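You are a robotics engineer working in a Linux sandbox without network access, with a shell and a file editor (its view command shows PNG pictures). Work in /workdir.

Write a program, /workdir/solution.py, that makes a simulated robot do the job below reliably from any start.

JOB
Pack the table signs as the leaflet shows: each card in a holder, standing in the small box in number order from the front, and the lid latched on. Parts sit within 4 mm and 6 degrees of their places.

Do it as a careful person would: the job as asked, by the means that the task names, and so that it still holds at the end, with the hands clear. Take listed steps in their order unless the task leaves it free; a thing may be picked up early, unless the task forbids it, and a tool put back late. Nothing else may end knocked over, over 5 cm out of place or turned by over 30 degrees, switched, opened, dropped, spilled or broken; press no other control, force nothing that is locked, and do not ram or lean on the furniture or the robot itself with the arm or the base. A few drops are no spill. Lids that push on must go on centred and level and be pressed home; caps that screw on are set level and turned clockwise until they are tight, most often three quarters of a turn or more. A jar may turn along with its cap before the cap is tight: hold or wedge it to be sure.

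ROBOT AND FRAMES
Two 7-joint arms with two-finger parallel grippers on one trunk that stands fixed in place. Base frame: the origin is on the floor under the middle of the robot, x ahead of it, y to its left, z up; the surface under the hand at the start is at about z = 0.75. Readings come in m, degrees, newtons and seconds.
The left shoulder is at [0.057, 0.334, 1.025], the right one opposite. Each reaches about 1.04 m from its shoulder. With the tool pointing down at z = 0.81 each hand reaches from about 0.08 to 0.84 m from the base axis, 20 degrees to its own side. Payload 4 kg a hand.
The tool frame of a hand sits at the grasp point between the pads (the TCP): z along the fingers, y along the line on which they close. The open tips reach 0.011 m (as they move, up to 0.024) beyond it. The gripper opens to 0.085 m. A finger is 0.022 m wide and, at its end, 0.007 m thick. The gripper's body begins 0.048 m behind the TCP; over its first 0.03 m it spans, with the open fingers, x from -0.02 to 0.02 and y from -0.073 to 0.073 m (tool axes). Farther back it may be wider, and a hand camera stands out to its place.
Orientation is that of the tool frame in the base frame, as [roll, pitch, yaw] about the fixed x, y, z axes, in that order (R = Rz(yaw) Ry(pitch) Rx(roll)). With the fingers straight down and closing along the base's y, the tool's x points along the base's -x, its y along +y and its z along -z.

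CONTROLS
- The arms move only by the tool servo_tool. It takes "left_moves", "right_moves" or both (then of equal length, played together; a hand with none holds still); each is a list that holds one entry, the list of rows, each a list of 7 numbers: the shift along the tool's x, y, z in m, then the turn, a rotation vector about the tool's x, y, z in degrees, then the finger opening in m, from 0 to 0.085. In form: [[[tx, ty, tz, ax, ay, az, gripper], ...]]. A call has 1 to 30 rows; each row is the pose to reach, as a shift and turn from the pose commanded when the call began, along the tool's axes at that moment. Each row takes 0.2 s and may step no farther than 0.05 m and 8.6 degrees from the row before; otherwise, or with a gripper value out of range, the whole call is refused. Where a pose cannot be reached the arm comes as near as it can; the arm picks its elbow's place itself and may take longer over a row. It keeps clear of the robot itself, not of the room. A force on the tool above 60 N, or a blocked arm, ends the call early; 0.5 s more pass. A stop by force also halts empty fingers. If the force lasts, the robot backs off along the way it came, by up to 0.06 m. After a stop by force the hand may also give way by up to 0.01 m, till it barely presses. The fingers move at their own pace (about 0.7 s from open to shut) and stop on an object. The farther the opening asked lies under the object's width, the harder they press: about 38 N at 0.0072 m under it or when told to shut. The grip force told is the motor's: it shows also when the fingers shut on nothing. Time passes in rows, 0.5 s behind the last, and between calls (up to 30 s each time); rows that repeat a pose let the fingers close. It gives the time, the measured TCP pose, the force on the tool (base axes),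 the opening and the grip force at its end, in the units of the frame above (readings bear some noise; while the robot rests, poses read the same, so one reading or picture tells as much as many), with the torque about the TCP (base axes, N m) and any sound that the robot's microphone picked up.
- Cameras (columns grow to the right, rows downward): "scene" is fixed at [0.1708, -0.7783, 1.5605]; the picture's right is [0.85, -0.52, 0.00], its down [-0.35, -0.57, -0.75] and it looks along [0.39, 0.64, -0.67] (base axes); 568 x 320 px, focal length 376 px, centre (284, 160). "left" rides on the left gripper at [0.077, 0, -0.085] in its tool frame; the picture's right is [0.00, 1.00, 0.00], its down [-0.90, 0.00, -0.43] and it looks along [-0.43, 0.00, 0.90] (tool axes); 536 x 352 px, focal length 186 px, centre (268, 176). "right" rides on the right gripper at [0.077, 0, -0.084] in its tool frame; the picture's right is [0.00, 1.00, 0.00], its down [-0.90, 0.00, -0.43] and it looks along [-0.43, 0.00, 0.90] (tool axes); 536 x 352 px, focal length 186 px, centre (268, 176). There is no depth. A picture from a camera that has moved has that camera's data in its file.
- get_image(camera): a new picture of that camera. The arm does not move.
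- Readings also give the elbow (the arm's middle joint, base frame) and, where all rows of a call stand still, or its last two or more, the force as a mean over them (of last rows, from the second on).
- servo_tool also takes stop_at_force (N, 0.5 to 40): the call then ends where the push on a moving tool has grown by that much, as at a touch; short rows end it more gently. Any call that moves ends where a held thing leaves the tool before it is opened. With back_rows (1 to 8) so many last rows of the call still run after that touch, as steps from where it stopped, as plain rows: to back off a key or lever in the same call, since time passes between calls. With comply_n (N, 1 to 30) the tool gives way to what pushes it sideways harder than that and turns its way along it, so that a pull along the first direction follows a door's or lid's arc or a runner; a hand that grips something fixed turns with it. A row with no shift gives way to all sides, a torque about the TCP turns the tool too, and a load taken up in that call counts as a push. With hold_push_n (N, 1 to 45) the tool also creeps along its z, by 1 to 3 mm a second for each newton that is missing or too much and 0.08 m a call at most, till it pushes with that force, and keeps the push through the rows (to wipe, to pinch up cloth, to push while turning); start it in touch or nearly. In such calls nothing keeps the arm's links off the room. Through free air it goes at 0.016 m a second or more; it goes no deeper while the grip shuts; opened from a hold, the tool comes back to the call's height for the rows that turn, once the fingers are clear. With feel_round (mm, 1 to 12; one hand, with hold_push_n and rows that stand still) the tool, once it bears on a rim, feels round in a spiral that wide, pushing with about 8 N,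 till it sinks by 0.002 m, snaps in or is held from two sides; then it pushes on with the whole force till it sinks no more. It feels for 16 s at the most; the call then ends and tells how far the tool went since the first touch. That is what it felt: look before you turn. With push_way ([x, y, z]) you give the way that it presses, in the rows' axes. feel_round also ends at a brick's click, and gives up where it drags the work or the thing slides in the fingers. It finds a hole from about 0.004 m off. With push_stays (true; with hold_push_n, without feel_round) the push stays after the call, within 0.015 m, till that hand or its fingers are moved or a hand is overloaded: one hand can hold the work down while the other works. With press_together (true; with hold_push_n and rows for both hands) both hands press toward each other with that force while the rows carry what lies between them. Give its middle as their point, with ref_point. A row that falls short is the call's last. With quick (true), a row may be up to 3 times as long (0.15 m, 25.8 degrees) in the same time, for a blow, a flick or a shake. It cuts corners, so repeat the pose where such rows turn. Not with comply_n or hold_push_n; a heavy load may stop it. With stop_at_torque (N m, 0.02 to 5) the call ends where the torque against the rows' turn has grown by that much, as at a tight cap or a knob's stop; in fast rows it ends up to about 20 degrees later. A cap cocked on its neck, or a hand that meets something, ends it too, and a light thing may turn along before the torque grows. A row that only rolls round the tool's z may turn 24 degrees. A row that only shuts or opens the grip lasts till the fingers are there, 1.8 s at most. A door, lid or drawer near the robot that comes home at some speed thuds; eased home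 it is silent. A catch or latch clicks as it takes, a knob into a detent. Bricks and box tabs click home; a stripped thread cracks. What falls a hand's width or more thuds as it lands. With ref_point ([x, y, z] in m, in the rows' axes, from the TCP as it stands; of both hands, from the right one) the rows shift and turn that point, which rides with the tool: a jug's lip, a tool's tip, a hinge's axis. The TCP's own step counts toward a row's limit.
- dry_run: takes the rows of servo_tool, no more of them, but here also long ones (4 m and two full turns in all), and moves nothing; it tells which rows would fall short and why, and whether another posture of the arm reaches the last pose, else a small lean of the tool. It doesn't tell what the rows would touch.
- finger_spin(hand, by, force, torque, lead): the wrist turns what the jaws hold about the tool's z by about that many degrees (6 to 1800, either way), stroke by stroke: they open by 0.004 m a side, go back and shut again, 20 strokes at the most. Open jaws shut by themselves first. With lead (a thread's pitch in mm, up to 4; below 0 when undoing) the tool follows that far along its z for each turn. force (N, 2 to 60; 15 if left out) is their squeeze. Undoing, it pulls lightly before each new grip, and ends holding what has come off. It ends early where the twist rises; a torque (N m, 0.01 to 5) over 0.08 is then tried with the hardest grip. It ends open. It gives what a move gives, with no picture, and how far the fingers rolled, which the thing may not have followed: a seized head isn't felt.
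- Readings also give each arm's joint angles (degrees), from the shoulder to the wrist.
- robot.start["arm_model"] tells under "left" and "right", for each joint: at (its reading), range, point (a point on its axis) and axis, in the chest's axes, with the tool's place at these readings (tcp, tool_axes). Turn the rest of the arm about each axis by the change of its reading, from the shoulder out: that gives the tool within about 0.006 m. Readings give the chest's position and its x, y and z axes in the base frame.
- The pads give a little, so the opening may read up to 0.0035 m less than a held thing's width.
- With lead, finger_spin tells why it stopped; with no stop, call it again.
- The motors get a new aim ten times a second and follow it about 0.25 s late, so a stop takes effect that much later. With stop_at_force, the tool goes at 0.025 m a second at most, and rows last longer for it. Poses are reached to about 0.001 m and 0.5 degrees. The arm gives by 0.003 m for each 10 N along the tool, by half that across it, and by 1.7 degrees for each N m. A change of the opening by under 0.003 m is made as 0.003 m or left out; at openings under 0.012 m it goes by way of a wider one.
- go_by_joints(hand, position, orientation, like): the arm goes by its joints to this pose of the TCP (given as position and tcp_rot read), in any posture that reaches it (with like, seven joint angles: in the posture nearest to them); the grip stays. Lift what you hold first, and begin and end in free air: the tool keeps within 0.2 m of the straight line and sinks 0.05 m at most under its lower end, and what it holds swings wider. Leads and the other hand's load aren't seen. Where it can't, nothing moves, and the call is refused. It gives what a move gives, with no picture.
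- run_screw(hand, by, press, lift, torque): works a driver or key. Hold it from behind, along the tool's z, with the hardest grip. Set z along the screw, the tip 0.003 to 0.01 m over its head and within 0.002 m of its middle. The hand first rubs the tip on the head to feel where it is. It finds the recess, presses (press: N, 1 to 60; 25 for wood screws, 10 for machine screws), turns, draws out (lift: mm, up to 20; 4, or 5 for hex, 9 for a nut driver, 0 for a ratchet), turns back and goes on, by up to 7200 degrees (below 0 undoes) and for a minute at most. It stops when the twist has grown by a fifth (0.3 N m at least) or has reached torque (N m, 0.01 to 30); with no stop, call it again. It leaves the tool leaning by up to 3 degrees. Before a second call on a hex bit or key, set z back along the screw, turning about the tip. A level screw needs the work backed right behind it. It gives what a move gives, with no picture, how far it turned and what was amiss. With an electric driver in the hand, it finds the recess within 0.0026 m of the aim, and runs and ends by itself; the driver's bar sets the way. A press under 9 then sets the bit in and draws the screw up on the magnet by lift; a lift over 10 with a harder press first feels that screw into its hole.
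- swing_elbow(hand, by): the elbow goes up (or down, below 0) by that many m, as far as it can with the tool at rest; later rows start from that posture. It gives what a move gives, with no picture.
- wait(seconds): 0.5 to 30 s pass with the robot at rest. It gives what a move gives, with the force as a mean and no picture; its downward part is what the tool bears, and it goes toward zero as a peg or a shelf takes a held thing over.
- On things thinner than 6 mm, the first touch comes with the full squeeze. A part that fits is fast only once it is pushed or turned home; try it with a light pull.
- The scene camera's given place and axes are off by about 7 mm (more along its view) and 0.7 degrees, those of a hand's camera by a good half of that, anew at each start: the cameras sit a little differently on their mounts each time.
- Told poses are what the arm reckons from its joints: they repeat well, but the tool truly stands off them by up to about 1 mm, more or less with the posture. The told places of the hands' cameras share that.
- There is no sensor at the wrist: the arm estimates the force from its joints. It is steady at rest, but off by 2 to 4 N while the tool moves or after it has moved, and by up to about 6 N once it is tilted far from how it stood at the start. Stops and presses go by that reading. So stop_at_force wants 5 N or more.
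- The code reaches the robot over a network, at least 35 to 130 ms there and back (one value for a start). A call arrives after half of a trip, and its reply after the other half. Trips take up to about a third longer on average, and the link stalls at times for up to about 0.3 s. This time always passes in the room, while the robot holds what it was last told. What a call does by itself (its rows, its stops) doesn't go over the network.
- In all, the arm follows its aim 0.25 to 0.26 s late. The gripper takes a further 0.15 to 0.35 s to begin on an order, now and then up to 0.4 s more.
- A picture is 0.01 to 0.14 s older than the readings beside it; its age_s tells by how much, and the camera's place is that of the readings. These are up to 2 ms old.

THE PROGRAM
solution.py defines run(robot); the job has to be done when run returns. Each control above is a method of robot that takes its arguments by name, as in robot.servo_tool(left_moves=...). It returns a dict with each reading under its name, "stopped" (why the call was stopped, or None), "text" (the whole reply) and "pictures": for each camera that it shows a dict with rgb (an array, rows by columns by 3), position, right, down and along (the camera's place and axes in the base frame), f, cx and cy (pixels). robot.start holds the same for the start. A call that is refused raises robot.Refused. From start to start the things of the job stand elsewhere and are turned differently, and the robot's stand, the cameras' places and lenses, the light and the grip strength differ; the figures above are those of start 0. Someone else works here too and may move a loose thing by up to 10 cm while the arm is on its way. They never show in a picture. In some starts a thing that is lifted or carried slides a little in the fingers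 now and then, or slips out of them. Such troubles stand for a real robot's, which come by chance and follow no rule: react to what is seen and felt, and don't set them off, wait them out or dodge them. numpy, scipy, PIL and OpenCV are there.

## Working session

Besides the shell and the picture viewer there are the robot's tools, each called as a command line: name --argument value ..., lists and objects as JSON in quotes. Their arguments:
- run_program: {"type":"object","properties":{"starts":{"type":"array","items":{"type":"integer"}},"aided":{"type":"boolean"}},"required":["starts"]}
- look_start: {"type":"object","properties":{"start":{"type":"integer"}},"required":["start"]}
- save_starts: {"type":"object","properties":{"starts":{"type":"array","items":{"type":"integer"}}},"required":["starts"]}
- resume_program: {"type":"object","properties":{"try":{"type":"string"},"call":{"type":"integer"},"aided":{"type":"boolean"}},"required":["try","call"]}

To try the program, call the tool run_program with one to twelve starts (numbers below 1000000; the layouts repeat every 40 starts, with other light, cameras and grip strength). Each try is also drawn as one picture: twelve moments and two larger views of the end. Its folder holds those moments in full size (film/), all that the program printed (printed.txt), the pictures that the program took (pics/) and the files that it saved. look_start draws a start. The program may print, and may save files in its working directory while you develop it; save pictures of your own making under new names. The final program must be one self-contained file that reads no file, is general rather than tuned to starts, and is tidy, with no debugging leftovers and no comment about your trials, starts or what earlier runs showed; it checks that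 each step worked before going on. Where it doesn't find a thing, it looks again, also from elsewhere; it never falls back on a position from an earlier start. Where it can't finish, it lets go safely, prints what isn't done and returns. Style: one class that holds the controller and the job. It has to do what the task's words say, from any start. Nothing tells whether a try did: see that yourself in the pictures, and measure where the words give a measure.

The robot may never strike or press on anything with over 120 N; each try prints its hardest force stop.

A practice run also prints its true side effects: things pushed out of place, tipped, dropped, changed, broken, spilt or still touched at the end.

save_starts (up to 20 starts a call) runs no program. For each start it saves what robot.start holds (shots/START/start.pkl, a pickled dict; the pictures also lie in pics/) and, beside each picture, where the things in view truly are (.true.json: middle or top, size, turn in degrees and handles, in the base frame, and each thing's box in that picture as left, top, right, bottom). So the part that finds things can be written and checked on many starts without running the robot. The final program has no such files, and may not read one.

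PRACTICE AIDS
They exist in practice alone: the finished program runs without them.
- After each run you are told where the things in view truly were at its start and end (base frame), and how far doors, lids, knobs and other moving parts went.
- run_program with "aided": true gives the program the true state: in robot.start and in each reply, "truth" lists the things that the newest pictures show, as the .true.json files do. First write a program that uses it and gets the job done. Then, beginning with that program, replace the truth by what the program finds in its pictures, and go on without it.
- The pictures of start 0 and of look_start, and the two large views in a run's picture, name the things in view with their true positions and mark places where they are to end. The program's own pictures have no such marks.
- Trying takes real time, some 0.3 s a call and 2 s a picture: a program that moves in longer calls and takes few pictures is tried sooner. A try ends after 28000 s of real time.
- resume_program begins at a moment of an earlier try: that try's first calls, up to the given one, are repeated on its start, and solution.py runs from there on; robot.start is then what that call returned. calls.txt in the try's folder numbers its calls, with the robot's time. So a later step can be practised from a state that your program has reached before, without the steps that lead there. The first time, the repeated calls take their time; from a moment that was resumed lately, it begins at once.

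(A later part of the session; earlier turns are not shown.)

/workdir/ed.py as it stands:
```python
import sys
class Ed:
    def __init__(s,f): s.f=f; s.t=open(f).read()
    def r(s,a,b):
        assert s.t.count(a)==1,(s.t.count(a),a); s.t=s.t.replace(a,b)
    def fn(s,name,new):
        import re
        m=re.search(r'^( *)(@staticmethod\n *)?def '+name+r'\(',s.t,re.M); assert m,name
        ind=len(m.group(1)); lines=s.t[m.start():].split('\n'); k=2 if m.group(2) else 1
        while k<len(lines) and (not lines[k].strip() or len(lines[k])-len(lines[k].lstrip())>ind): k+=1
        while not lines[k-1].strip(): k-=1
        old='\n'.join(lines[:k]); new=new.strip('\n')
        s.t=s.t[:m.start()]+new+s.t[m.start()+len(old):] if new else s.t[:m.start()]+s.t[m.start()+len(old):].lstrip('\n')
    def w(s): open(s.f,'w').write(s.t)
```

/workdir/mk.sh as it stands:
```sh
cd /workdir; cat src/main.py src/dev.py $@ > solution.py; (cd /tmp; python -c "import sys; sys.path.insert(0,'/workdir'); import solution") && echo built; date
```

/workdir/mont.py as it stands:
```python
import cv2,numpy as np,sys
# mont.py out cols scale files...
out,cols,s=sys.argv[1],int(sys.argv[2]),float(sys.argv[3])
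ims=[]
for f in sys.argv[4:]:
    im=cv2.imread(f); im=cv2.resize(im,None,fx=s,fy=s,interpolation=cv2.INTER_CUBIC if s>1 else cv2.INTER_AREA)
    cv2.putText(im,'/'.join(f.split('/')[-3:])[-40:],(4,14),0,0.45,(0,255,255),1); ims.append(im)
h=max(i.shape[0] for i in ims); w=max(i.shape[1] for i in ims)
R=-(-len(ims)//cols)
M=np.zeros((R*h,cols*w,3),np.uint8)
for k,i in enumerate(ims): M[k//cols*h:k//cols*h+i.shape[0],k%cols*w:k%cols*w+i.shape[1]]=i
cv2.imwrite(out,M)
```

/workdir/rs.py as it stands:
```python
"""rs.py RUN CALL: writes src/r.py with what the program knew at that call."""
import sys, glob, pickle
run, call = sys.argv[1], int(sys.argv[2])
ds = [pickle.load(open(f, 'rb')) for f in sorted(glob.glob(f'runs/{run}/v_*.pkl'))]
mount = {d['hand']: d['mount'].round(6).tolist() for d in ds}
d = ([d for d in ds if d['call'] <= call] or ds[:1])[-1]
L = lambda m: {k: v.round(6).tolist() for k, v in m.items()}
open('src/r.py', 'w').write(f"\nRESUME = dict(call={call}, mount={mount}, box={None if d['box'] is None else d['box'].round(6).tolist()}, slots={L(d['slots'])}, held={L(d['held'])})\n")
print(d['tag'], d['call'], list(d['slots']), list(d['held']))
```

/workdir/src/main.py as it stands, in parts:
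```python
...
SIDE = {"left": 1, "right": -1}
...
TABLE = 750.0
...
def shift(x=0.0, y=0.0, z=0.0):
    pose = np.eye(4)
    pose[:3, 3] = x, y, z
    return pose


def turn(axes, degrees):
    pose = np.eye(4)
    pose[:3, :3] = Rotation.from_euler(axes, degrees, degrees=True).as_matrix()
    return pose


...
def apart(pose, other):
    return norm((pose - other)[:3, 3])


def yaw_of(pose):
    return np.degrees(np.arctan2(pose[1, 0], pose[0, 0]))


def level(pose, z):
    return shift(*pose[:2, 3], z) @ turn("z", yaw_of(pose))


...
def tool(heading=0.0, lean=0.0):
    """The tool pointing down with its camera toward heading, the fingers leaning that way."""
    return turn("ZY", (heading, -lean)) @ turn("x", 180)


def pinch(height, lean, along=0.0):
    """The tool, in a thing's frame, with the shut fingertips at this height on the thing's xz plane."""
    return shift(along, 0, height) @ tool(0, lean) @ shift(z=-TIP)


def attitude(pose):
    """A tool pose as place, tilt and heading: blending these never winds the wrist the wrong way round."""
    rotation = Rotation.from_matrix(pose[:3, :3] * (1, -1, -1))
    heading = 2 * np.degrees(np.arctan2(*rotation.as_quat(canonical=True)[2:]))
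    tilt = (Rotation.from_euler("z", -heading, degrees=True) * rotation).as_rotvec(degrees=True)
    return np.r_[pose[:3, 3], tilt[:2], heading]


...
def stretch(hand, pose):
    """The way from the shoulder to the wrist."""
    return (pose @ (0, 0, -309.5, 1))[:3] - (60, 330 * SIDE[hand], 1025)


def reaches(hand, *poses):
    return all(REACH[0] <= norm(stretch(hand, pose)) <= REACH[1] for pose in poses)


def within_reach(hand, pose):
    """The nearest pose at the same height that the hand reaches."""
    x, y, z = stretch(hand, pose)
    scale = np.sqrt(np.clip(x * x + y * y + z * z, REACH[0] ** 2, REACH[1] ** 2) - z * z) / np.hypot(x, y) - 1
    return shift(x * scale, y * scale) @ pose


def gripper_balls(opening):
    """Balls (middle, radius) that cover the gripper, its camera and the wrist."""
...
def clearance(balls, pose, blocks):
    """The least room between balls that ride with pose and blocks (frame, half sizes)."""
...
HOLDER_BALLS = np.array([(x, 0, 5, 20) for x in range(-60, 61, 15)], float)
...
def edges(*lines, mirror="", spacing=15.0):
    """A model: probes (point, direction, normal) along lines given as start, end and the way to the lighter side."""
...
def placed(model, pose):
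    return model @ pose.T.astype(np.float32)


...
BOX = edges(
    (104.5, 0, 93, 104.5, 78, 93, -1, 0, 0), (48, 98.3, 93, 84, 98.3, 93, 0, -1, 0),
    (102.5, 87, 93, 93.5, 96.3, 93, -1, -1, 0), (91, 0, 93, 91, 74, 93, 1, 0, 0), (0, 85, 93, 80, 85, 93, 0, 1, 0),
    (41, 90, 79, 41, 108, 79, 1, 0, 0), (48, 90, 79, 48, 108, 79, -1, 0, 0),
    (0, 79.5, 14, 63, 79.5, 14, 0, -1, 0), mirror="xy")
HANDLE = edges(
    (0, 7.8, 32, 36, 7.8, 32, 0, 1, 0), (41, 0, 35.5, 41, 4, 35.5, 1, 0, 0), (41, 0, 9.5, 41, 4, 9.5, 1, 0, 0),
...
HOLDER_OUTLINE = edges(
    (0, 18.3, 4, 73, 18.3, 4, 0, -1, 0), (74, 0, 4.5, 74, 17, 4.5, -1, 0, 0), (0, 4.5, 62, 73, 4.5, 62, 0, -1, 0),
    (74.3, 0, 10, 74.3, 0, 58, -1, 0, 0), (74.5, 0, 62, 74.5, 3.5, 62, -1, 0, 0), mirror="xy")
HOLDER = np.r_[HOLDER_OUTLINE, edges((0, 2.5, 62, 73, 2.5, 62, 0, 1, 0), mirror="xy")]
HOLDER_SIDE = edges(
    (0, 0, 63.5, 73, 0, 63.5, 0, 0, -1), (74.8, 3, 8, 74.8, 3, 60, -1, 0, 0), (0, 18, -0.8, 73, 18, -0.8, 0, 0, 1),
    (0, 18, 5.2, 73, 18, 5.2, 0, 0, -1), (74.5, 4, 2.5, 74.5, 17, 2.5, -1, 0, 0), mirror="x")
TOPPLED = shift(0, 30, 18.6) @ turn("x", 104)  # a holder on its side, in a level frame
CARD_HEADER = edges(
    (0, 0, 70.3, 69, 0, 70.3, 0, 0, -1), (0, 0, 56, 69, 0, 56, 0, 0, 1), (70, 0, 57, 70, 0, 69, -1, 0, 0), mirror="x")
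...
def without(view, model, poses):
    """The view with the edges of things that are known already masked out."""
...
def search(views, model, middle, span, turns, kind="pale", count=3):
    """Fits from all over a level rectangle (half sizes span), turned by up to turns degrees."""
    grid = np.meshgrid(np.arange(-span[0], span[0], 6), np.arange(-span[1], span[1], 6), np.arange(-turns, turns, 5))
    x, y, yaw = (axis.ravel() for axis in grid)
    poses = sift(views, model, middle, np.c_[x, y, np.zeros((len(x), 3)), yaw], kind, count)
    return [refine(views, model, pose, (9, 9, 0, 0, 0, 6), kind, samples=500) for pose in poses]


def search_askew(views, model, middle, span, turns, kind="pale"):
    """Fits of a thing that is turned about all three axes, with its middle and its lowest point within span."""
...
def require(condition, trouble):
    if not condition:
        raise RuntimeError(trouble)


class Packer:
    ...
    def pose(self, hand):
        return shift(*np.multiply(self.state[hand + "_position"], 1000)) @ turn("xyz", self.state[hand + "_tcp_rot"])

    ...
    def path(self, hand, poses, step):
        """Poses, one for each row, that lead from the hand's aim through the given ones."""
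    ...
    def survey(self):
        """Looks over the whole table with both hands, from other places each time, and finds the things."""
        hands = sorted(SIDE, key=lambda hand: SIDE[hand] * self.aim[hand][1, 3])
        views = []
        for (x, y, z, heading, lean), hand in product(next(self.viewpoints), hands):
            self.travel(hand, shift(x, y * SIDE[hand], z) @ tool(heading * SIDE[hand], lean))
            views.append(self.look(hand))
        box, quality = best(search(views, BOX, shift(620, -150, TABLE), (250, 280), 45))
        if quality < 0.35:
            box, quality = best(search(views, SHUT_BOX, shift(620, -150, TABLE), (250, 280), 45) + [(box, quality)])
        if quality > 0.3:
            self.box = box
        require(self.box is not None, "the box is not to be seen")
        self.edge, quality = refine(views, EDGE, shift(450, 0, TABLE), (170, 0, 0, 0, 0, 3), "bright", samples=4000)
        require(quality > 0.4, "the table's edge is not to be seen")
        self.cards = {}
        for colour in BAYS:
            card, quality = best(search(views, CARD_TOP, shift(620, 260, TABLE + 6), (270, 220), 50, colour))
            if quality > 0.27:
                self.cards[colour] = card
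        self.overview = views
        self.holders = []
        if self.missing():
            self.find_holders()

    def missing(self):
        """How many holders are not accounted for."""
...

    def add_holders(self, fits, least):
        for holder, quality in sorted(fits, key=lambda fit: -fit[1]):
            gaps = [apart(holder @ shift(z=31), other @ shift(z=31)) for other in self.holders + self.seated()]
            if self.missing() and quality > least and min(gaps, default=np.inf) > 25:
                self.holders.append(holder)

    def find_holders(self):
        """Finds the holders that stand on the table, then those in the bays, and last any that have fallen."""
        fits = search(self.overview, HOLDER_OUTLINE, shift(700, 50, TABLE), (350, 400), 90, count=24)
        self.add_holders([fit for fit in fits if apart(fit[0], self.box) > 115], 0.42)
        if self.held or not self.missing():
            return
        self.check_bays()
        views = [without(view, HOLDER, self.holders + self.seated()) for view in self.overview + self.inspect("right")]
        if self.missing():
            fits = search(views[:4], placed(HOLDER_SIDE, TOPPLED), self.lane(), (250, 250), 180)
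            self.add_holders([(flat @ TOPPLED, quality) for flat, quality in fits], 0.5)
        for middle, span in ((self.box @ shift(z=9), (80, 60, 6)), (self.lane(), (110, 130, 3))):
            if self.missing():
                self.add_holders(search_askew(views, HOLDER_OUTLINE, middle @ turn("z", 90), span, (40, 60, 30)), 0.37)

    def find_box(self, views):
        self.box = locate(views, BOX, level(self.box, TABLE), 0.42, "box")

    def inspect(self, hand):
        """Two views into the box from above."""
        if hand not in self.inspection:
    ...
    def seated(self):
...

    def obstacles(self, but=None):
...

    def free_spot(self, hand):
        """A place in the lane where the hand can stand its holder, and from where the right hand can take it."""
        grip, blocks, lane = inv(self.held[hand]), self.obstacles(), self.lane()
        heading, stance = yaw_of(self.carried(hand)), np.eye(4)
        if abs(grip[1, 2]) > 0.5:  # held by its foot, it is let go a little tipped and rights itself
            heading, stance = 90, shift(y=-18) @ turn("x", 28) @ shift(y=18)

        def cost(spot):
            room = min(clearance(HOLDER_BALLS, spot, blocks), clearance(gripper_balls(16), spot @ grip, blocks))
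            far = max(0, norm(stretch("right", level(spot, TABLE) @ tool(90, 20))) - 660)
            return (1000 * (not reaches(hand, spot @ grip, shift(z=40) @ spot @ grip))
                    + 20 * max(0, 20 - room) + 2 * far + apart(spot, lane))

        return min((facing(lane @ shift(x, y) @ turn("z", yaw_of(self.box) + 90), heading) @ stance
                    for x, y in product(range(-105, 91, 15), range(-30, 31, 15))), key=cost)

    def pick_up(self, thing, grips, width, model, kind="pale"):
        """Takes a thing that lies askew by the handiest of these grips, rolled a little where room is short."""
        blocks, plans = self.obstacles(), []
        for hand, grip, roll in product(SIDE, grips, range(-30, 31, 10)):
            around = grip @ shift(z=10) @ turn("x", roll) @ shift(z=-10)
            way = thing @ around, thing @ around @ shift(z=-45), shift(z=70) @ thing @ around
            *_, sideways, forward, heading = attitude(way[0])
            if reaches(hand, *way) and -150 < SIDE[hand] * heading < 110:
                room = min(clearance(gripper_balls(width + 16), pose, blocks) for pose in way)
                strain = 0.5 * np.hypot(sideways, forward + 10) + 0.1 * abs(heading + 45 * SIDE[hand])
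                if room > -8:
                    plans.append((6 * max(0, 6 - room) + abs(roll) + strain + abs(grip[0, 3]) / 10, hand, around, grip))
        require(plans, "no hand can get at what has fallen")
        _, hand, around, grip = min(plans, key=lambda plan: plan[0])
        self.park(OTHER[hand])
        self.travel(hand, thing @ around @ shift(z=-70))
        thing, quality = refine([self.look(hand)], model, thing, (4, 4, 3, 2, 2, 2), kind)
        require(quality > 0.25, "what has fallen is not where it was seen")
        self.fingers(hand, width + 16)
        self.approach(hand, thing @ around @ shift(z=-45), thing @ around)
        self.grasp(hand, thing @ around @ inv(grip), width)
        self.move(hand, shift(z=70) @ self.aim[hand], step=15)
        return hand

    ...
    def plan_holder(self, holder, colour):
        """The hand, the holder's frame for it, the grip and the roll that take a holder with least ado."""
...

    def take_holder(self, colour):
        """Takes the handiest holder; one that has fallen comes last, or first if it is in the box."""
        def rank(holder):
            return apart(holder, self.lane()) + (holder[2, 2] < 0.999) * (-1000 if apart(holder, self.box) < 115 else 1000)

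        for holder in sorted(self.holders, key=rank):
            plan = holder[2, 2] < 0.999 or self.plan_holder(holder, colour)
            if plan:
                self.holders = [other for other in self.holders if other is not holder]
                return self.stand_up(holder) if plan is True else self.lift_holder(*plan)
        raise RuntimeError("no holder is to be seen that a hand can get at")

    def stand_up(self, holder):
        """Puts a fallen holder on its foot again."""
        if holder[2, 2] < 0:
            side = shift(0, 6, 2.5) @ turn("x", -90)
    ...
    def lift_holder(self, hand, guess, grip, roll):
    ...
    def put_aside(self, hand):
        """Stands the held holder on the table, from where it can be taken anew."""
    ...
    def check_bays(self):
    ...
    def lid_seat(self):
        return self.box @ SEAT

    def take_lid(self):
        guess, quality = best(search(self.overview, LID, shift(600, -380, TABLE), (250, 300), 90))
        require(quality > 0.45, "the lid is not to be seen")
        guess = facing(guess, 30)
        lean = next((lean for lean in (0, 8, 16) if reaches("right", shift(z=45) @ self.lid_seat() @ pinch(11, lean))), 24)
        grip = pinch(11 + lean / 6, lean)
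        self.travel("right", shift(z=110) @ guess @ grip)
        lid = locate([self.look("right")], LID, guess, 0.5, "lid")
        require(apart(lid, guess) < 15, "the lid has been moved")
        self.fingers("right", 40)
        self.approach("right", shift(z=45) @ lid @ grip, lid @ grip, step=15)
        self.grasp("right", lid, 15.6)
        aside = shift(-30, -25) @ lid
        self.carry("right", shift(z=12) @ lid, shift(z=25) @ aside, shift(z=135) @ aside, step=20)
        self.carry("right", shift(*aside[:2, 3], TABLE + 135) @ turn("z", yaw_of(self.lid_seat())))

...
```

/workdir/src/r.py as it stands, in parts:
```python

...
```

```bash
cd /workdir; cat > /tmp/e1.py <<'EOF'
import sys; sys.path.insert(0,'/workdir')
from ed import Ed
e=Ed('/workdir/src/main.py')
e.r('''HANDLE = edges(''','''RIBS = edges(*((x, 0, z, x, 70, z, 1, 0, 0) for x, z in ((0, 14), (41, 14), (82, 14), (82, 4))), mirror="xy", spacing=9)
HANDLE = edges(''')
e.r('''CARD_HEADER = edges(''','''TIPPED = shift(y=-18) @ turn("x", 30) @ shift(y=18)  # a holder on the edge of its foot, from where it rights itself
CARD_HEADER = edges(''')
e.r('''def within_reach(''','''def strain(hand, pose):
    """How awkward a pose of the tool is for the arm."""
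    *_, sideways, forward, heading = attitude(pose)
    if not (reaches(hand, pose) and -150 < SIDE[hand] * heading < 110 and pose[0, 2] > -0.6):
        return np.inf
    return 0.5 * np.hypot(sideways, forward + 10) + 0.1 * abs(heading + 45 * SIDE[hand])


def within_reach(''')
e.fn('add_holders','''    def add_holders(self, fits):
        """Takes note of the best of these fits that leave room for each other."""
        for holder, _ in sorted(fits, key=lambda fit: -fit[1]):
            gaps = [np.abs(inv(other) @ holder @ (0, 0, 31, 1) - (0, 0, 31, 1)) for other in self.holders + self.seated()]
            if self.missing() and all(along > 130 or np.hypot(across, up) > 22 for along, across, up, _ in gaps):
                self.holders.append(holder)
''')
e.fn('find_holders','''    def find_holders(self):
        """Finds the holders that stand on the table, then those in the bays, and last any that have fallen."""
        fits = search(self.overview, HOLDER_OUTLINE, shift(700, 50, TABLE), (350, 400), 90, count=24)
        self.add_holders([fit for fit in fits if fit[1] > 0.42 and apart(fit[0], self.box) > 115])
        if self.missing() and not self.held:
            self.check_bays()
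            if self.missing():
                self.find_fallen_holders()

    def find_fallen_holders(self):
        views = [without(without(view, np.r_[BOX, RIBS], [self.box]), HOLDER, self.holders + self.seated())
                 for view in self.overview + self.inspect("right")]
        side = placed(HOLDER_SIDE, TOPPLED)
        leaning, lying = [], search(views, side, self.lane(), (250, 250), 180)
        for middle, span in ((self.box @ shift(z=9), (75, 60, 6)), (self.lane(), (110, 130, 3))):
            leaning += search_askew(views, HOLDER_OUTLINE, middle @ turn("z", 90), span, (40, 60, 30))
            lying += search_askew(views, side, middle, span, (35, 70, 180))
        fits = leaning + [(flat @ TOPPLED, quality - 0.1) for flat, quality in lying]
        self.add_holders([fit for fit in fits if fit[1] > 0.36])
''')
e.fn('free_spot','''    def free_spot(self, hand):
        """A place in the lane where the hand can put its holder, and from where the right hand can take it."""
        grip, blocks, lane = inv(self.held[hand]), self.obstacles(), self.lane()
        by_foot, squarely = abs(grip[2, 1]) > 0.5, abs(grip[1, 2]) > 0.97
        stance = TIPPED if squarely else TOPPLED if by_foot else np.eye(4)

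        def cost(spot):
            awkward = np.isinf(strain(hand, spot @ grip)) or not reaches(hand, shift(z=40) @ spot @ grip)
            room = min(clearance(HOLDER_BALLS, spot, blocks), clearance(gripper_balls(16), spot @ grip, blocks))
            far = max(0, norm(stretch("right", level(spot, TABLE) @ tool(90, 20))) - 660)
            twist = abs(attitude(spot @ grip)[5] - attitude(self.aim[hand])[5])
            return 1000 * awkward + 20 * max(0, 20 - room) + 2 * far + 2 * twist + apart(spot, lane)

        return min((lane @ shift(x, y) @ turn("z", yaw_of(self.box) + end) @ stance
                    for x, y, end in product(range(-105, 91, 15), range(-30, 31, 15), (-90, 90))), key=cost)
''')
e.r('''            *_, sideways, forward, heading = attitude(way[0])
            if reaches(hand, *way) and -150 < SIDE[hand] * heading < 110:
                room = min(clearance(gripper_balls(width + 16), pose, blocks) for pose in way)
                strain = 0.5 * np.hypot(sideways, forward + 10) + 0.1 * abs(heading + 45 * SIDE[hand])
                if room > -8:
                    plans.append((6 * max(0, 6 - room) + abs(roll) + strain + abs(grip[0, 3]) / 10, hand, around, grip))
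''','''            cost = strain(hand, way[0]) + abs(roll) + abs(grip[0, 3]) / 10
            if cost < np.inf and reaches(hand, *way):
                room = min(clearance(gripper_balls(width + 16), pose, blocks) for pose in way)
                if room > -8:
                    plans.append((cost + 6 * max(0, 6 - room), hand, around, grip))
''')
e.fn('take_holder','''    def take_holder(self, colour):
        """Takes the handiest holder; one that has fallen comes last, or first if it is in the box."""
        fallen = [holder for holder in self.holders if holder[2, 2] < 0.999]
        standing = [holder for holder in self.holders if holder[2, 2] >= 0.999]
        if all(apart(holder, self.box) > 130 for holder in fallen):
            for holder in sorted(standing, key=lambda holder: apart(holder, self.lane())):
                plan = self.plan_holder(holder, colour)
                if plan:
                    self.holders = [other for other in self.holders if other is not holder]
                    return self.lift_holder(*plan)
        require(fallen, "no holder is to be seen that a hand can get at")
        holder = min(fallen, key=lambda holder: apart(holder, self.box))
        self.holders = [other for other in self.holders if other is not holder]
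        self.put_aside(self.pick_up_holder(holder))
''')
e.fn('stand_up','''    def pick_up_holder(self, holder):
        """A holder that leans is taken by its top, one on its side by its foot."""
        ends = turn("z", 0), turn("z", 180)
        if holder[2, 2] > holder[2, 1]:
            grips = product(ends, (43, 50), range(-30, 46, 15), range(-50, 51, 25))
            return self.pick_up(holder, [end @ pinch(*grip) for end, *grip in grips], 7.2, HOLDER_OUTLINE)
        leans = (0,) if abs(holder[2, 0]) < 0.3 else range(-45, 61, 15)
        grips = [shift(0, 6, 2.5) @ turn("x", -90) @ end @ pinch(11 * abs(np.sin(np.radians(lean))), lean, along)
                 for end, lean, along in product(ends, leans, range(-60, 61, 15))]
        return self.pick_up(holder, grips, 5, HOLDER_SIDE)
''')
e.r('''        lean = next((lean for lean in (0, 8, 16) if reaches("right", shift(z=45) @ self.lid_seat() @ pinch(11, lean))), 24)
''','''        over = shift(z=45) @ self.lid_seat()
        lean = next((lean for lean in (0, 8, 16) if reaches("right", over @ pinch(11, lean))), 24)
''')
e.w()
EOF
python /tmp/e1.py; awk 'length>120{print FILENAME": "FNR}' src/main.py
cat > src/x7.py <<'EOF'
class X(Dev):
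    def steps(self): return list(super().steps())[:4]
EOF
python rs.py 047_start3 28; sh mk.sh src/r.py src/x7.py
```

```text
src/main.py: 584
enter_bay 28 [] []
built
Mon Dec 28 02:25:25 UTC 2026
```

resume_program --try "047_start3" --call 28 --aided true

```text
start 3: the program ran to its end; ended at 356 s after 127 calls; force stops 0; side effects: sign box on the floor; picture: runs/048_start3/film.png
truly, at the start (base frame, m): small clear box middle [0.607, -0.134, 0.797], turned -92.0 degrees; lid with the black handle middle [0.646, -0.438, 0.769], turned 175.0 degrees; acrylic sign holder middle [0.513, 0.16, 0.781], turned 91.0 degrees; red table card middle [0.706, 0.272, 0.791], turned -7.0 degrees; acrylic sign holder middle [0.582, 0.077, 0.781], turned -91.0 degrees; yellow table card middle [0.699, 0.212, 0.791], turned -7.0 degrees; acrylic sign holder middle [0.664, 0.096, 0.781], turned -85.0 degrees; green table card middle [0.71, 0.302, 0.791], turned -7.0 degrees; acrylic sign holder middle [0.812, 0.062, 0.781], turned -73.0 degrees; blue table card middle [0.702, 0.238, 0.791], turned -7.0 degrees; marker pack middle [0.565, 0.385, 0.759], turned -3.0 degrees; right latch of the small box middle [0.603, -0.247, 0.81], turned to 158.0 degrees (shut 0.0, open 158.0); card rack middle [0.704, 0.255, 0.76], turned -7.0 degrees; left latch of the small box middle [0.611, -0.02, 0.81], turned to 158.0 degrees (shut 0.0, open 158.0); red timer middle [0.715, 0.385, 0.759], turned -95.0 degrees; brown kit box inner wall middle [0.64, 0.481, 0.751], turned to -0.0 degrees (shut 90.0, open 0.0)
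truly, at the end (base frame, m): small clear box middle [0.523, 0.166, 0.047], turned -80.0 degrees; lid with the black handle middle [0.646, -0.438, 0.769], turned 175.0 degrees; acrylic sign holder middle [0.513, 0.16, 0.781], turned 91.0 degrees; red table card middle [0.706, 0.272, 0.791], turned -7.0 degrees; acrylic sign holder middle [0.565, 0.073, 0.761], turned 88.0 degrees; yellow table card middle [0.699, 0.212, 0.791], turned -7.0 degrees; acrylic sign holder middle [0.664, 0.096, 0.781], turned -85.0 degrees; green table card middle [0.71, 0.302, 0.791], turned -7.0 degrees; acrylic sign holder middle [0.812, 0.062, 0.781], turned -73.0 degrees; blue table card middle [0.702, 0.238, 0.791], turned -7.0 degrees; brown kit box left front ear middle [0.517, 0.541, 0.751], turned to -0.0 degrees (shut 90.0, open 0.0); marker pack middle [0.565, 0.385, 0.759], turned -3.0 degrees; brown kit box left side middle [0.517, 0.663, 0.751], turned to 0.0 degrees (shut 90.0, open 0.0); brown kit box inner wall middle [0.64, 0.481, 0.751], turned to -0.0 degrees (shut 90.0, open 0.0); brown kit box wall top middle [0.64, 0.51, 0.751], turned to -0.0 degrees (shut 90.0, open 0.0); brown kit box front wall middle [0.64, 0.54, 0.751], turned to -0.0 degrees (shut 90.0, open 0.0)
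truly, parts that move: right latch of the small box turns from 0 (shut) to 158 (open) degrees: 158 at the start, 157.9 to 158 on the way, 158 at the end; left latch of the small box turns from 0 (shut) to 158 (open) degrees: 158 at the start, 157.5 to 158 on the way, 157.5 at the end; brown kit box inner wall turns from 90 (shut) to 0 (open) degrees: -0 at the start, -0 to -0 on the way, -0 at the end; brown kit box left front ear turns from 90 (shut) to 0 (open) degrees: -0 at the start, -0 to -0 on the way, -0 at the end; brown kit box wall top turns from 90 (shut) to 0 (open) degrees: -0 at the start, -0 to -0 on the way, -0 at the end; brown kit box front wall turns from 90 (shut) to 0 (open) degrees: -0 at the start, -0 to -0 on the way, -0 at the end; brown kit box left side turns from 90 (shut) to 0 (open) degrees: 0 at the start, 0 to 0 on the way, 0 at the end
  (call 32, picture 0)
  pick_up [55.5 -8.  72.1] [101.  -54.8  -7.6] call 45 picture 6
    by right [ 641.4 -118.5  913.5    5.5   -9.1   -0.8] gap 4.4 call 51
  high touch put_aside 29.5 call 54
Trouble: something lies where the holder was to stand.
  (call 54, picture 7)
  thud survey call 57
Trouble: the box is not where it was seen.
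  (call 76, picture 13)
Trouble: the box is not where it was seen.
  (call 89, picture 19)
Trouble: the box is not where it was seen.
  (call 102, picture 25)
Trouble: the box is not where it was seen.
  (call 115, picture 31)
Trouble: the box is not where it was seen.
  (call 128, picture 37)
Trouble: the box is not where it was seen.
  (call 141, picture 43)
Trouble: the box is not where it was seen.
Not done: the holder for the blue card is not in its bay, nor is what comes after that.
t 355.6 calls 155 pictures 49
```

```bash
cd /workdir; sed -n 1,40p runs/048_start3/log.txt; sed -n 44,60p runs/048_start3/calls.txt | cut -c1-250; ls runs/048_start3/film; python mont.py v/a.png 3 1 runs/048_start3/v_00[5-9]_*.png runs/048_start3/v_010_*.png
```

```text
SURVEY call 32 t 69.7 picture 1
  4 survey        EDGE      bright q 1.16 step [-0.4  0.   0.   0.   0.  -0. ]
  6 find_holders  BOX       pale   q 0.81 step [-0.   0.1 -0.5  0.   0.  -0.1] err [ 0.2 -0.4 -1.5] yaw -0.1 tilt 0
  6 bay_filled    BOX       pale   q 0.81 step [-0.1  0.1 -0.4  0.   0.  -0.1] err [ 0.2 -0.4 -1.4] yaw -0.1 tilt 0
  7 pick_up       HOLDER_SIDE pale   q 0.77 step [ 1.5 -3.3  0.5 -2.  -0.4 -1. ] err [ 2.4 -0.7  1.7] yaw 0.0 tilt 98
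    call 54 t 144.2 set_down [] stopped in row 3 (right hand): the force on the tool changed by as muc
    set down [-1.8 28.6 -7.2  0.2 -0.2 -0.3]
SURVEY call 54 t 144.2 picture 8
    call 57 t 152.8 survey ['heard: thud, thud'] 
 11 survey        EDGE      bright q 1.18 step [ 0.5  0.   0.   0.   0.  -0. ]
    call 67 t 179.3 set_down [] stopped in row 9 (right hand): the force on the tool changed by as muc
    set down [-0.4 -3.2  1.5 -0.2  0.1 -0.3]
 13 bay_filled    BOX       pale   q 0.09 step [-1.  -0.5 -2.5  0.   0.   1.5] err [  98.8 -295.5  747.5] yaw -10.5 tilt 180
SURVEY call 76 t 193.1 picture 14
 17 survey        EDGE      bright q 1.22 step [ 0.3  0.   0.   0.   0.  -0. ]
 19 find_holders  BOX       pale   q 0.11 step [-2.9  2.  -2.9  0.   0.  -1.5] err [  98.4 -315.3  747.1] yaw -10.3 tilt 180
SURVEY call 89 t 217.2 picture 20
 23 survey        EDGE      bright q 1.19 step [-0.3  0.   0.   0.   0.   0.1]
 25 find_holders  BOX       pale   q 0.11 step [-3.   1.9 -3.   0.   0.  -1.4] err [  96.  -310.4  747. ] yaw -9.8 tilt 180
SURVEY call 102 t 245.4 picture 26
 29 survey        EDGE      bright q 1.18 step [ 0.2  0.   0.   0.   0.  -0. ]
 31 find_holders  BOX       pale   q 0.11 step [-0.9 -3.  -2.8  0.   0.   1.3] err [  98.3 -307.7  747.2] yaw -10.3 tilt 180
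SURVEY call 115 t 272.7 picture 32
 35 survey        EDGE      bright q 1.22 step [0. 0. 0. 0. 0. 0.]
 37 find_holders  BOX       pale   q 0.10 step [-2.7 -0.7 -2.2  0.   0.  -1.5] err [  99.6 -308.6  747.8] yaw -10.4 tilt 180
SURVEY call 128 t 297.8 picture 38
 41 survey        EDGE      bright q 1.17 step [-0.2  0.   0.   0.   0.  -0. ]
 43 find_holders  BOX       pale   q 0.11 step [-3.  -1.8 -2.5  0.   0.  -1.2] err [  95.6 -311.6  747.5] yaw -9.7 tilt 180
SURVEY call 141 t 326.1 picture 44
 47 survey        EDGE      bright q 1.20 step [0.5 0.  0.  0.  0.  0. ]
 49 find_holders  BOX       pale   q 0.10 step [-3.  -0.3 -2.5  0.   0.  -1.4] err [  96.4 -301.5  747.5] yaw -9.9 tilt 180
44 95.0 s servo_tool
45 95.1 s get_image
46 129.1 s servo_tool
47 129.1 s get_image
48 130.9 s servo_tool
49 134.4 s servo_tool
50 135.7 s servo_tool
51 137.3 s servo_tool
52 138.2 s servo_tool
53 143.0 s servo_tool
54 144.2 s servo_tool
55 146.3 s servo_tool
56 151.7 s servo_tool
57 152.8 s wait
58 152.8 s get_image
59 155.0 s servo_tool
60 155.1 s get_image
00_0s.png
01_22s.png
02_50s.png
03_62s.png
04_79s.png
05_129s.png
06_155s.png
07_190s.png
08_224s.png
09_255s.png
10_310s.png
11_356s.png
```

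View /workdir/runs/048_start3/film.png

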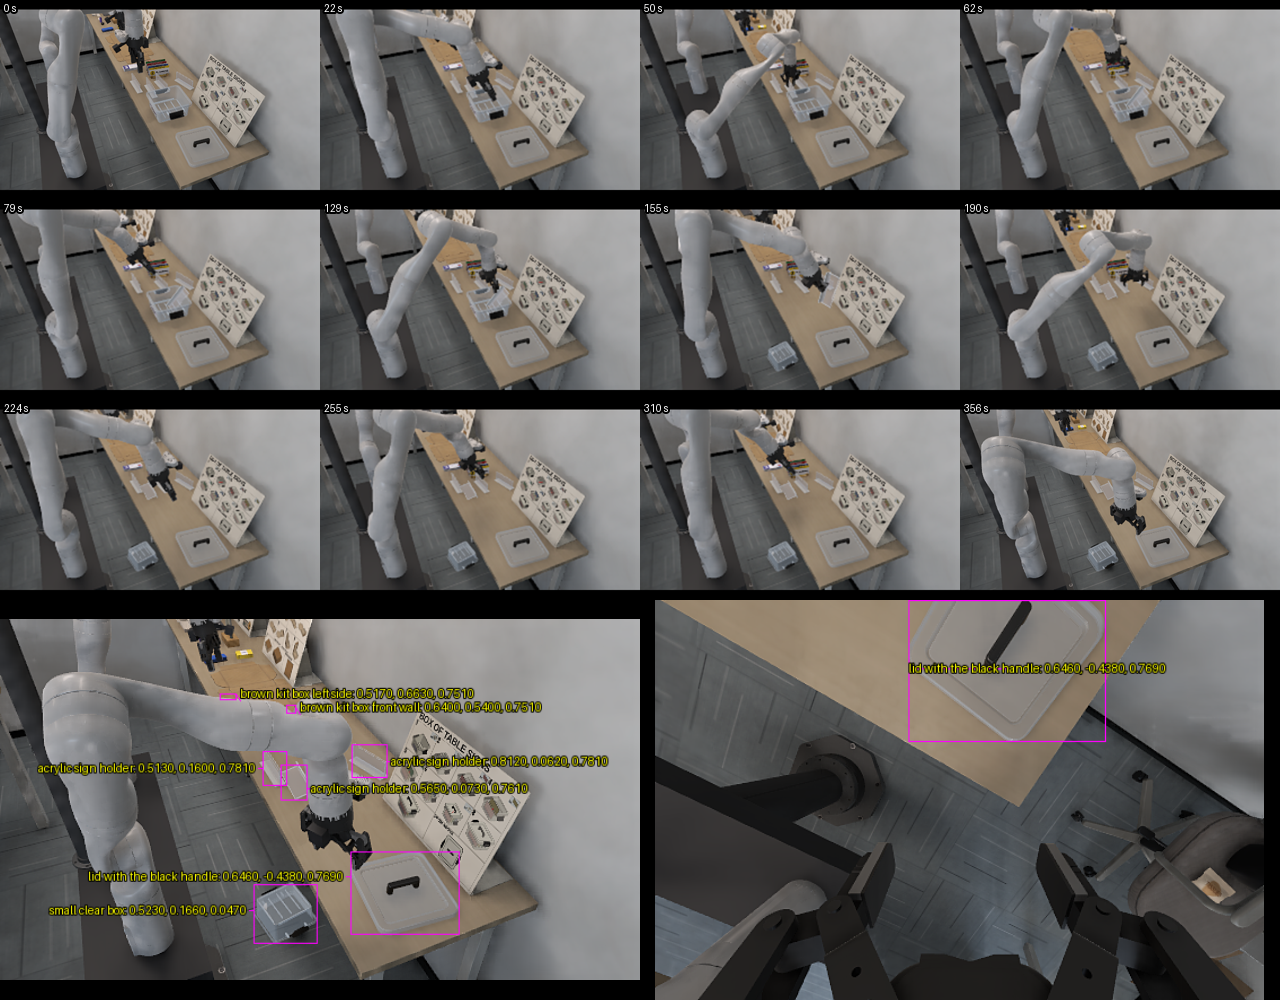

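View /workdir/v/a.png

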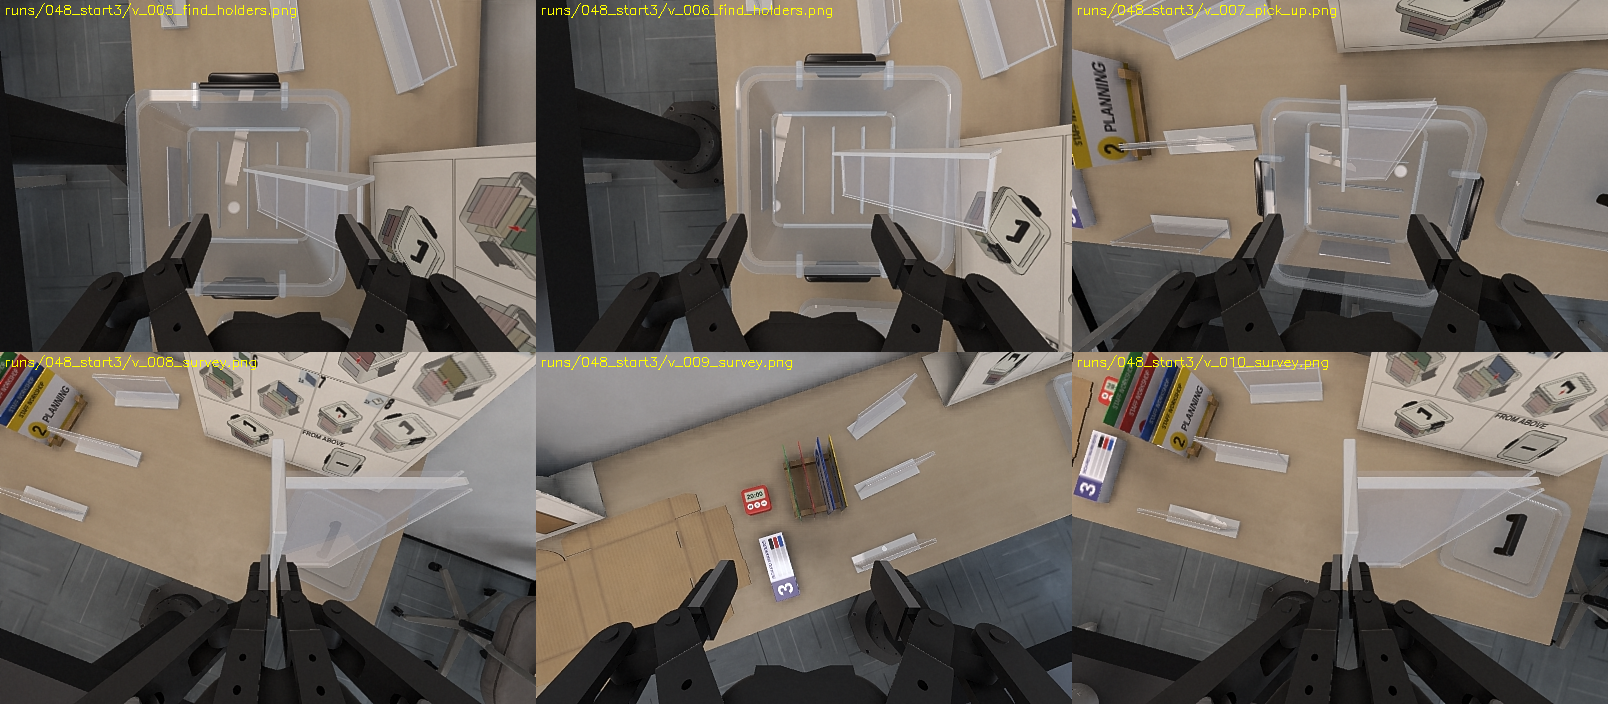

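```bash
cd /workdir; cat > /tmp/peek.py <<'EOF'
def run(robot):
    for c in ("scene", "right", "left"):
        r = robot.get_image(camera=c)
    for h in ("left", "right"): print(h, r[h + "_position"], r[h + "_tcp_rot"], r[h + "_force"], r[h + "_finger_gap"], r[h+"_elbow"])
    for t in r["truth"]: print(t["name"], t["centre"], t.get("yaw"), t.get("tilt"))
EOF
cp /tmp/peek.py src/peek.py; cp src/peek.py solution.py; sed -n 18,28p runs/048_start3/joints.txt
```

```text
46 pick_up [-30  13  -1 100  -9  62  64] [ 10  39 -15  79   8  52 -24]
47 pick_up
48 pick_up [-30  13  -1 100  -9  62  64] [ 10  39 -15  79   8  52 -24]
49 approach [-30  13  -1 100  -9  62  64] [ 12  46 -12  78   9  47 -27]
50 grasp [-30  13  -1 100  -9  62  64] [ 12  46 -12  78   9  47 -26]
51 pick_up [-30  13  -1 100  -9  62  64] [ 11  42 -14  72  10  56 -27]
52 put_aside [-30  13  -1 100  -9  62  64] [ 11  41 -15  71   9  59 -26]
53 put_aside [-30  13  -1 100  -9  62  64] [  1  55 -35  95 -50  12 -55]
54 set_down [-30  13  -1 100  -9  62  64] [ -1  57 -37  95 -50  11 -53]
55 survey [-30  13  -1 100  -9  62  64] [  6  42 -26  92 -48  26 -67]
56 survey [-30  13  -1 100  -9  62  64] [-33  13 -30 101  -7  41  29]
```

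resume_program --try "048_start3" --call 53 --aided true

```text
start 3: the program crashed; ended at 143 s after 3 calls; force stops 0; side effects: sign box is still touched; sign holder is still touched; picture: runs/049_start3/film.png
truly, at the start (base frame, m): small clear box middle [0.607, -0.134, 0.797], turned -92.0 degrees; lid with the black handle middle [0.646, -0.438, 0.769], turned 175.0 degrees; acrylic sign holder middle [0.513, 0.16, 0.781], turned 91.0 degrees; red table card middle [0.706, 0.272, 0.791], turned -7.0 degrees; acrylic sign holder middle [0.582, 0.077, 0.781], turned -91.0 degrees; yellow table card middle [0.699, 0.212, 0.791], turned -7.0 degrees; acrylic sign holder middle [0.664, 0.096, 0.781], turned -85.0 degrees; green table card middle [0.71, 0.302, 0.791], turned -7.0 degrees; acrylic sign holder middle [0.812, 0.062, 0.781], turned -73.0 degrees; blue table card middle [0.702, 0.238, 0.791], turned -7.0 degrees; marker pack middle [0.565, 0.385, 0.759], turned -3.0 degrees; right latch of the small box middle [0.603, -0.247, 0.81], turned to 158.0 degrees (shut 0.0, open 158.0); card rack middle [0.704, 0.255, 0.76], turned -7.0 degrees; left latch of the small box middle [0.611, -0.02, 0.81], turned to 158.0 degrees (shut 0.0, open 158.0); red timer middle [0.715, 0.385, 0.759], turned -95.0 degrees; brown kit box inner wall middle [0.64, 0.481, 0.751], turned to -0.0 degrees (shut 90.0, open 0.0)
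truly, at the end (base frame, m): small clear box middle [0.606, -0.134, 0.803], turned -93.0 degrees; lid with the black handle middle [0.646, -0.438, 0.769], turned 175.0 degrees; acrylic sign holder middle [0.513, 0.16, 0.781], turned 91.0 degrees; red table card middle [0.706, 0.272, 0.791], turned -7.0 degrees; acrylic sign holder middle [0.565, 0.074, 0.797], turned 88.0 degrees; yellow table card middle [0.699, 0.212, 0.791], turned -7.0 degrees; acrylic sign holder middle [0.664, 0.096, 0.781], turned -85.0 degrees; green table card middle [0.71, 0.302, 0.791], turned -7.0 degrees; acrylic sign holder middle [0.812, 0.062, 0.781], turned -73.0 degrees; blue table card middle [0.702, 0.238, 0.791], turned -7.0 degrees; left latch of the small box middle [0.613, -0.02, 0.807], turned to 158.0 degrees (shut 0.0, open 158.0); card rack middle [0.704, 0.255, 0.76], turned -7.0 degrees; brown kit box left front ear middle [0.517, 0.541, 0.751], turned to -0.0 degrees (shut 90.0, open 0.0); marker pack middle [0.565, 0.385, 0.759], turned -3.0 degrees; right latch of the small box middle [0.599, -0.246, 0.823], turned to 157.9 degrees (shut 0.0, open 158.0); brown kit box left side middle [0.517, 0.663, 0.751], turned to 0.0 degrees (shut 90.0, open 0.0)
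truly, parts that move: right latch of the small box turns from 0 (shut) to 158 (open) degrees: 158 at the start, 157.9 to 158 on the way, 157.9 at the end; left latch of the small box turns from 0 (shut) to 158 (open) degrees: 158 at the start, 158 to 158 on the way, 158 at the end; brown kit box inner wall turns from 90 (shut) to 0 (open) degrees: -0 at the start, -0 to -0 on the way, -0 at the end; brown kit box left front ear turns from 90 (shut) to 0 (open) degrees: -0 at the start, -0 to -0 on the way, -0 at the end; brown kit box left side turns from 90 (shut) to 0 (open) degrees: 0 at the start, 0 to 0 on the way, 0 at the end; brown kit box wall top turns from 90 (shut) to 0 (open) degrees: -0 at the start, -0 to -0 on the way, -0 at the end; brown kit box front wall turns from 90 (shut) to 0 (open) degrees: -0 at the start, -0 to -0 on the way, -0 at the end
Traceback (most recent call last):
  File "solution.py", line 4, in run
    for h in ("left", "right"): print(h, r[h + "_position"], r[h + "_tcp_rot"], r[h + "_force"], r[h + "_finger_gap"], r[h+"_elbow"])
                                         ~^^^^^^^^^^^^^^^^^
KeyError: 'left_position'
```

```bash
cd /workdir; sed -i 's/for h in ("left", "right"): print.*/for h in ("left", "right"): print(h, *[robot.start[h + k] for k in ("_position", "_tcp_rot", "_force", "_finger_gap")])/' src/peek.py; ls runs/049_start3/pics; python mont.py v/a.png 2 1.5 runs/049_start3/pics/*.png
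```

```text
072_scene.json
072_scene.png
073_right.json
073_right.png
074_left.json
074_left.png
```

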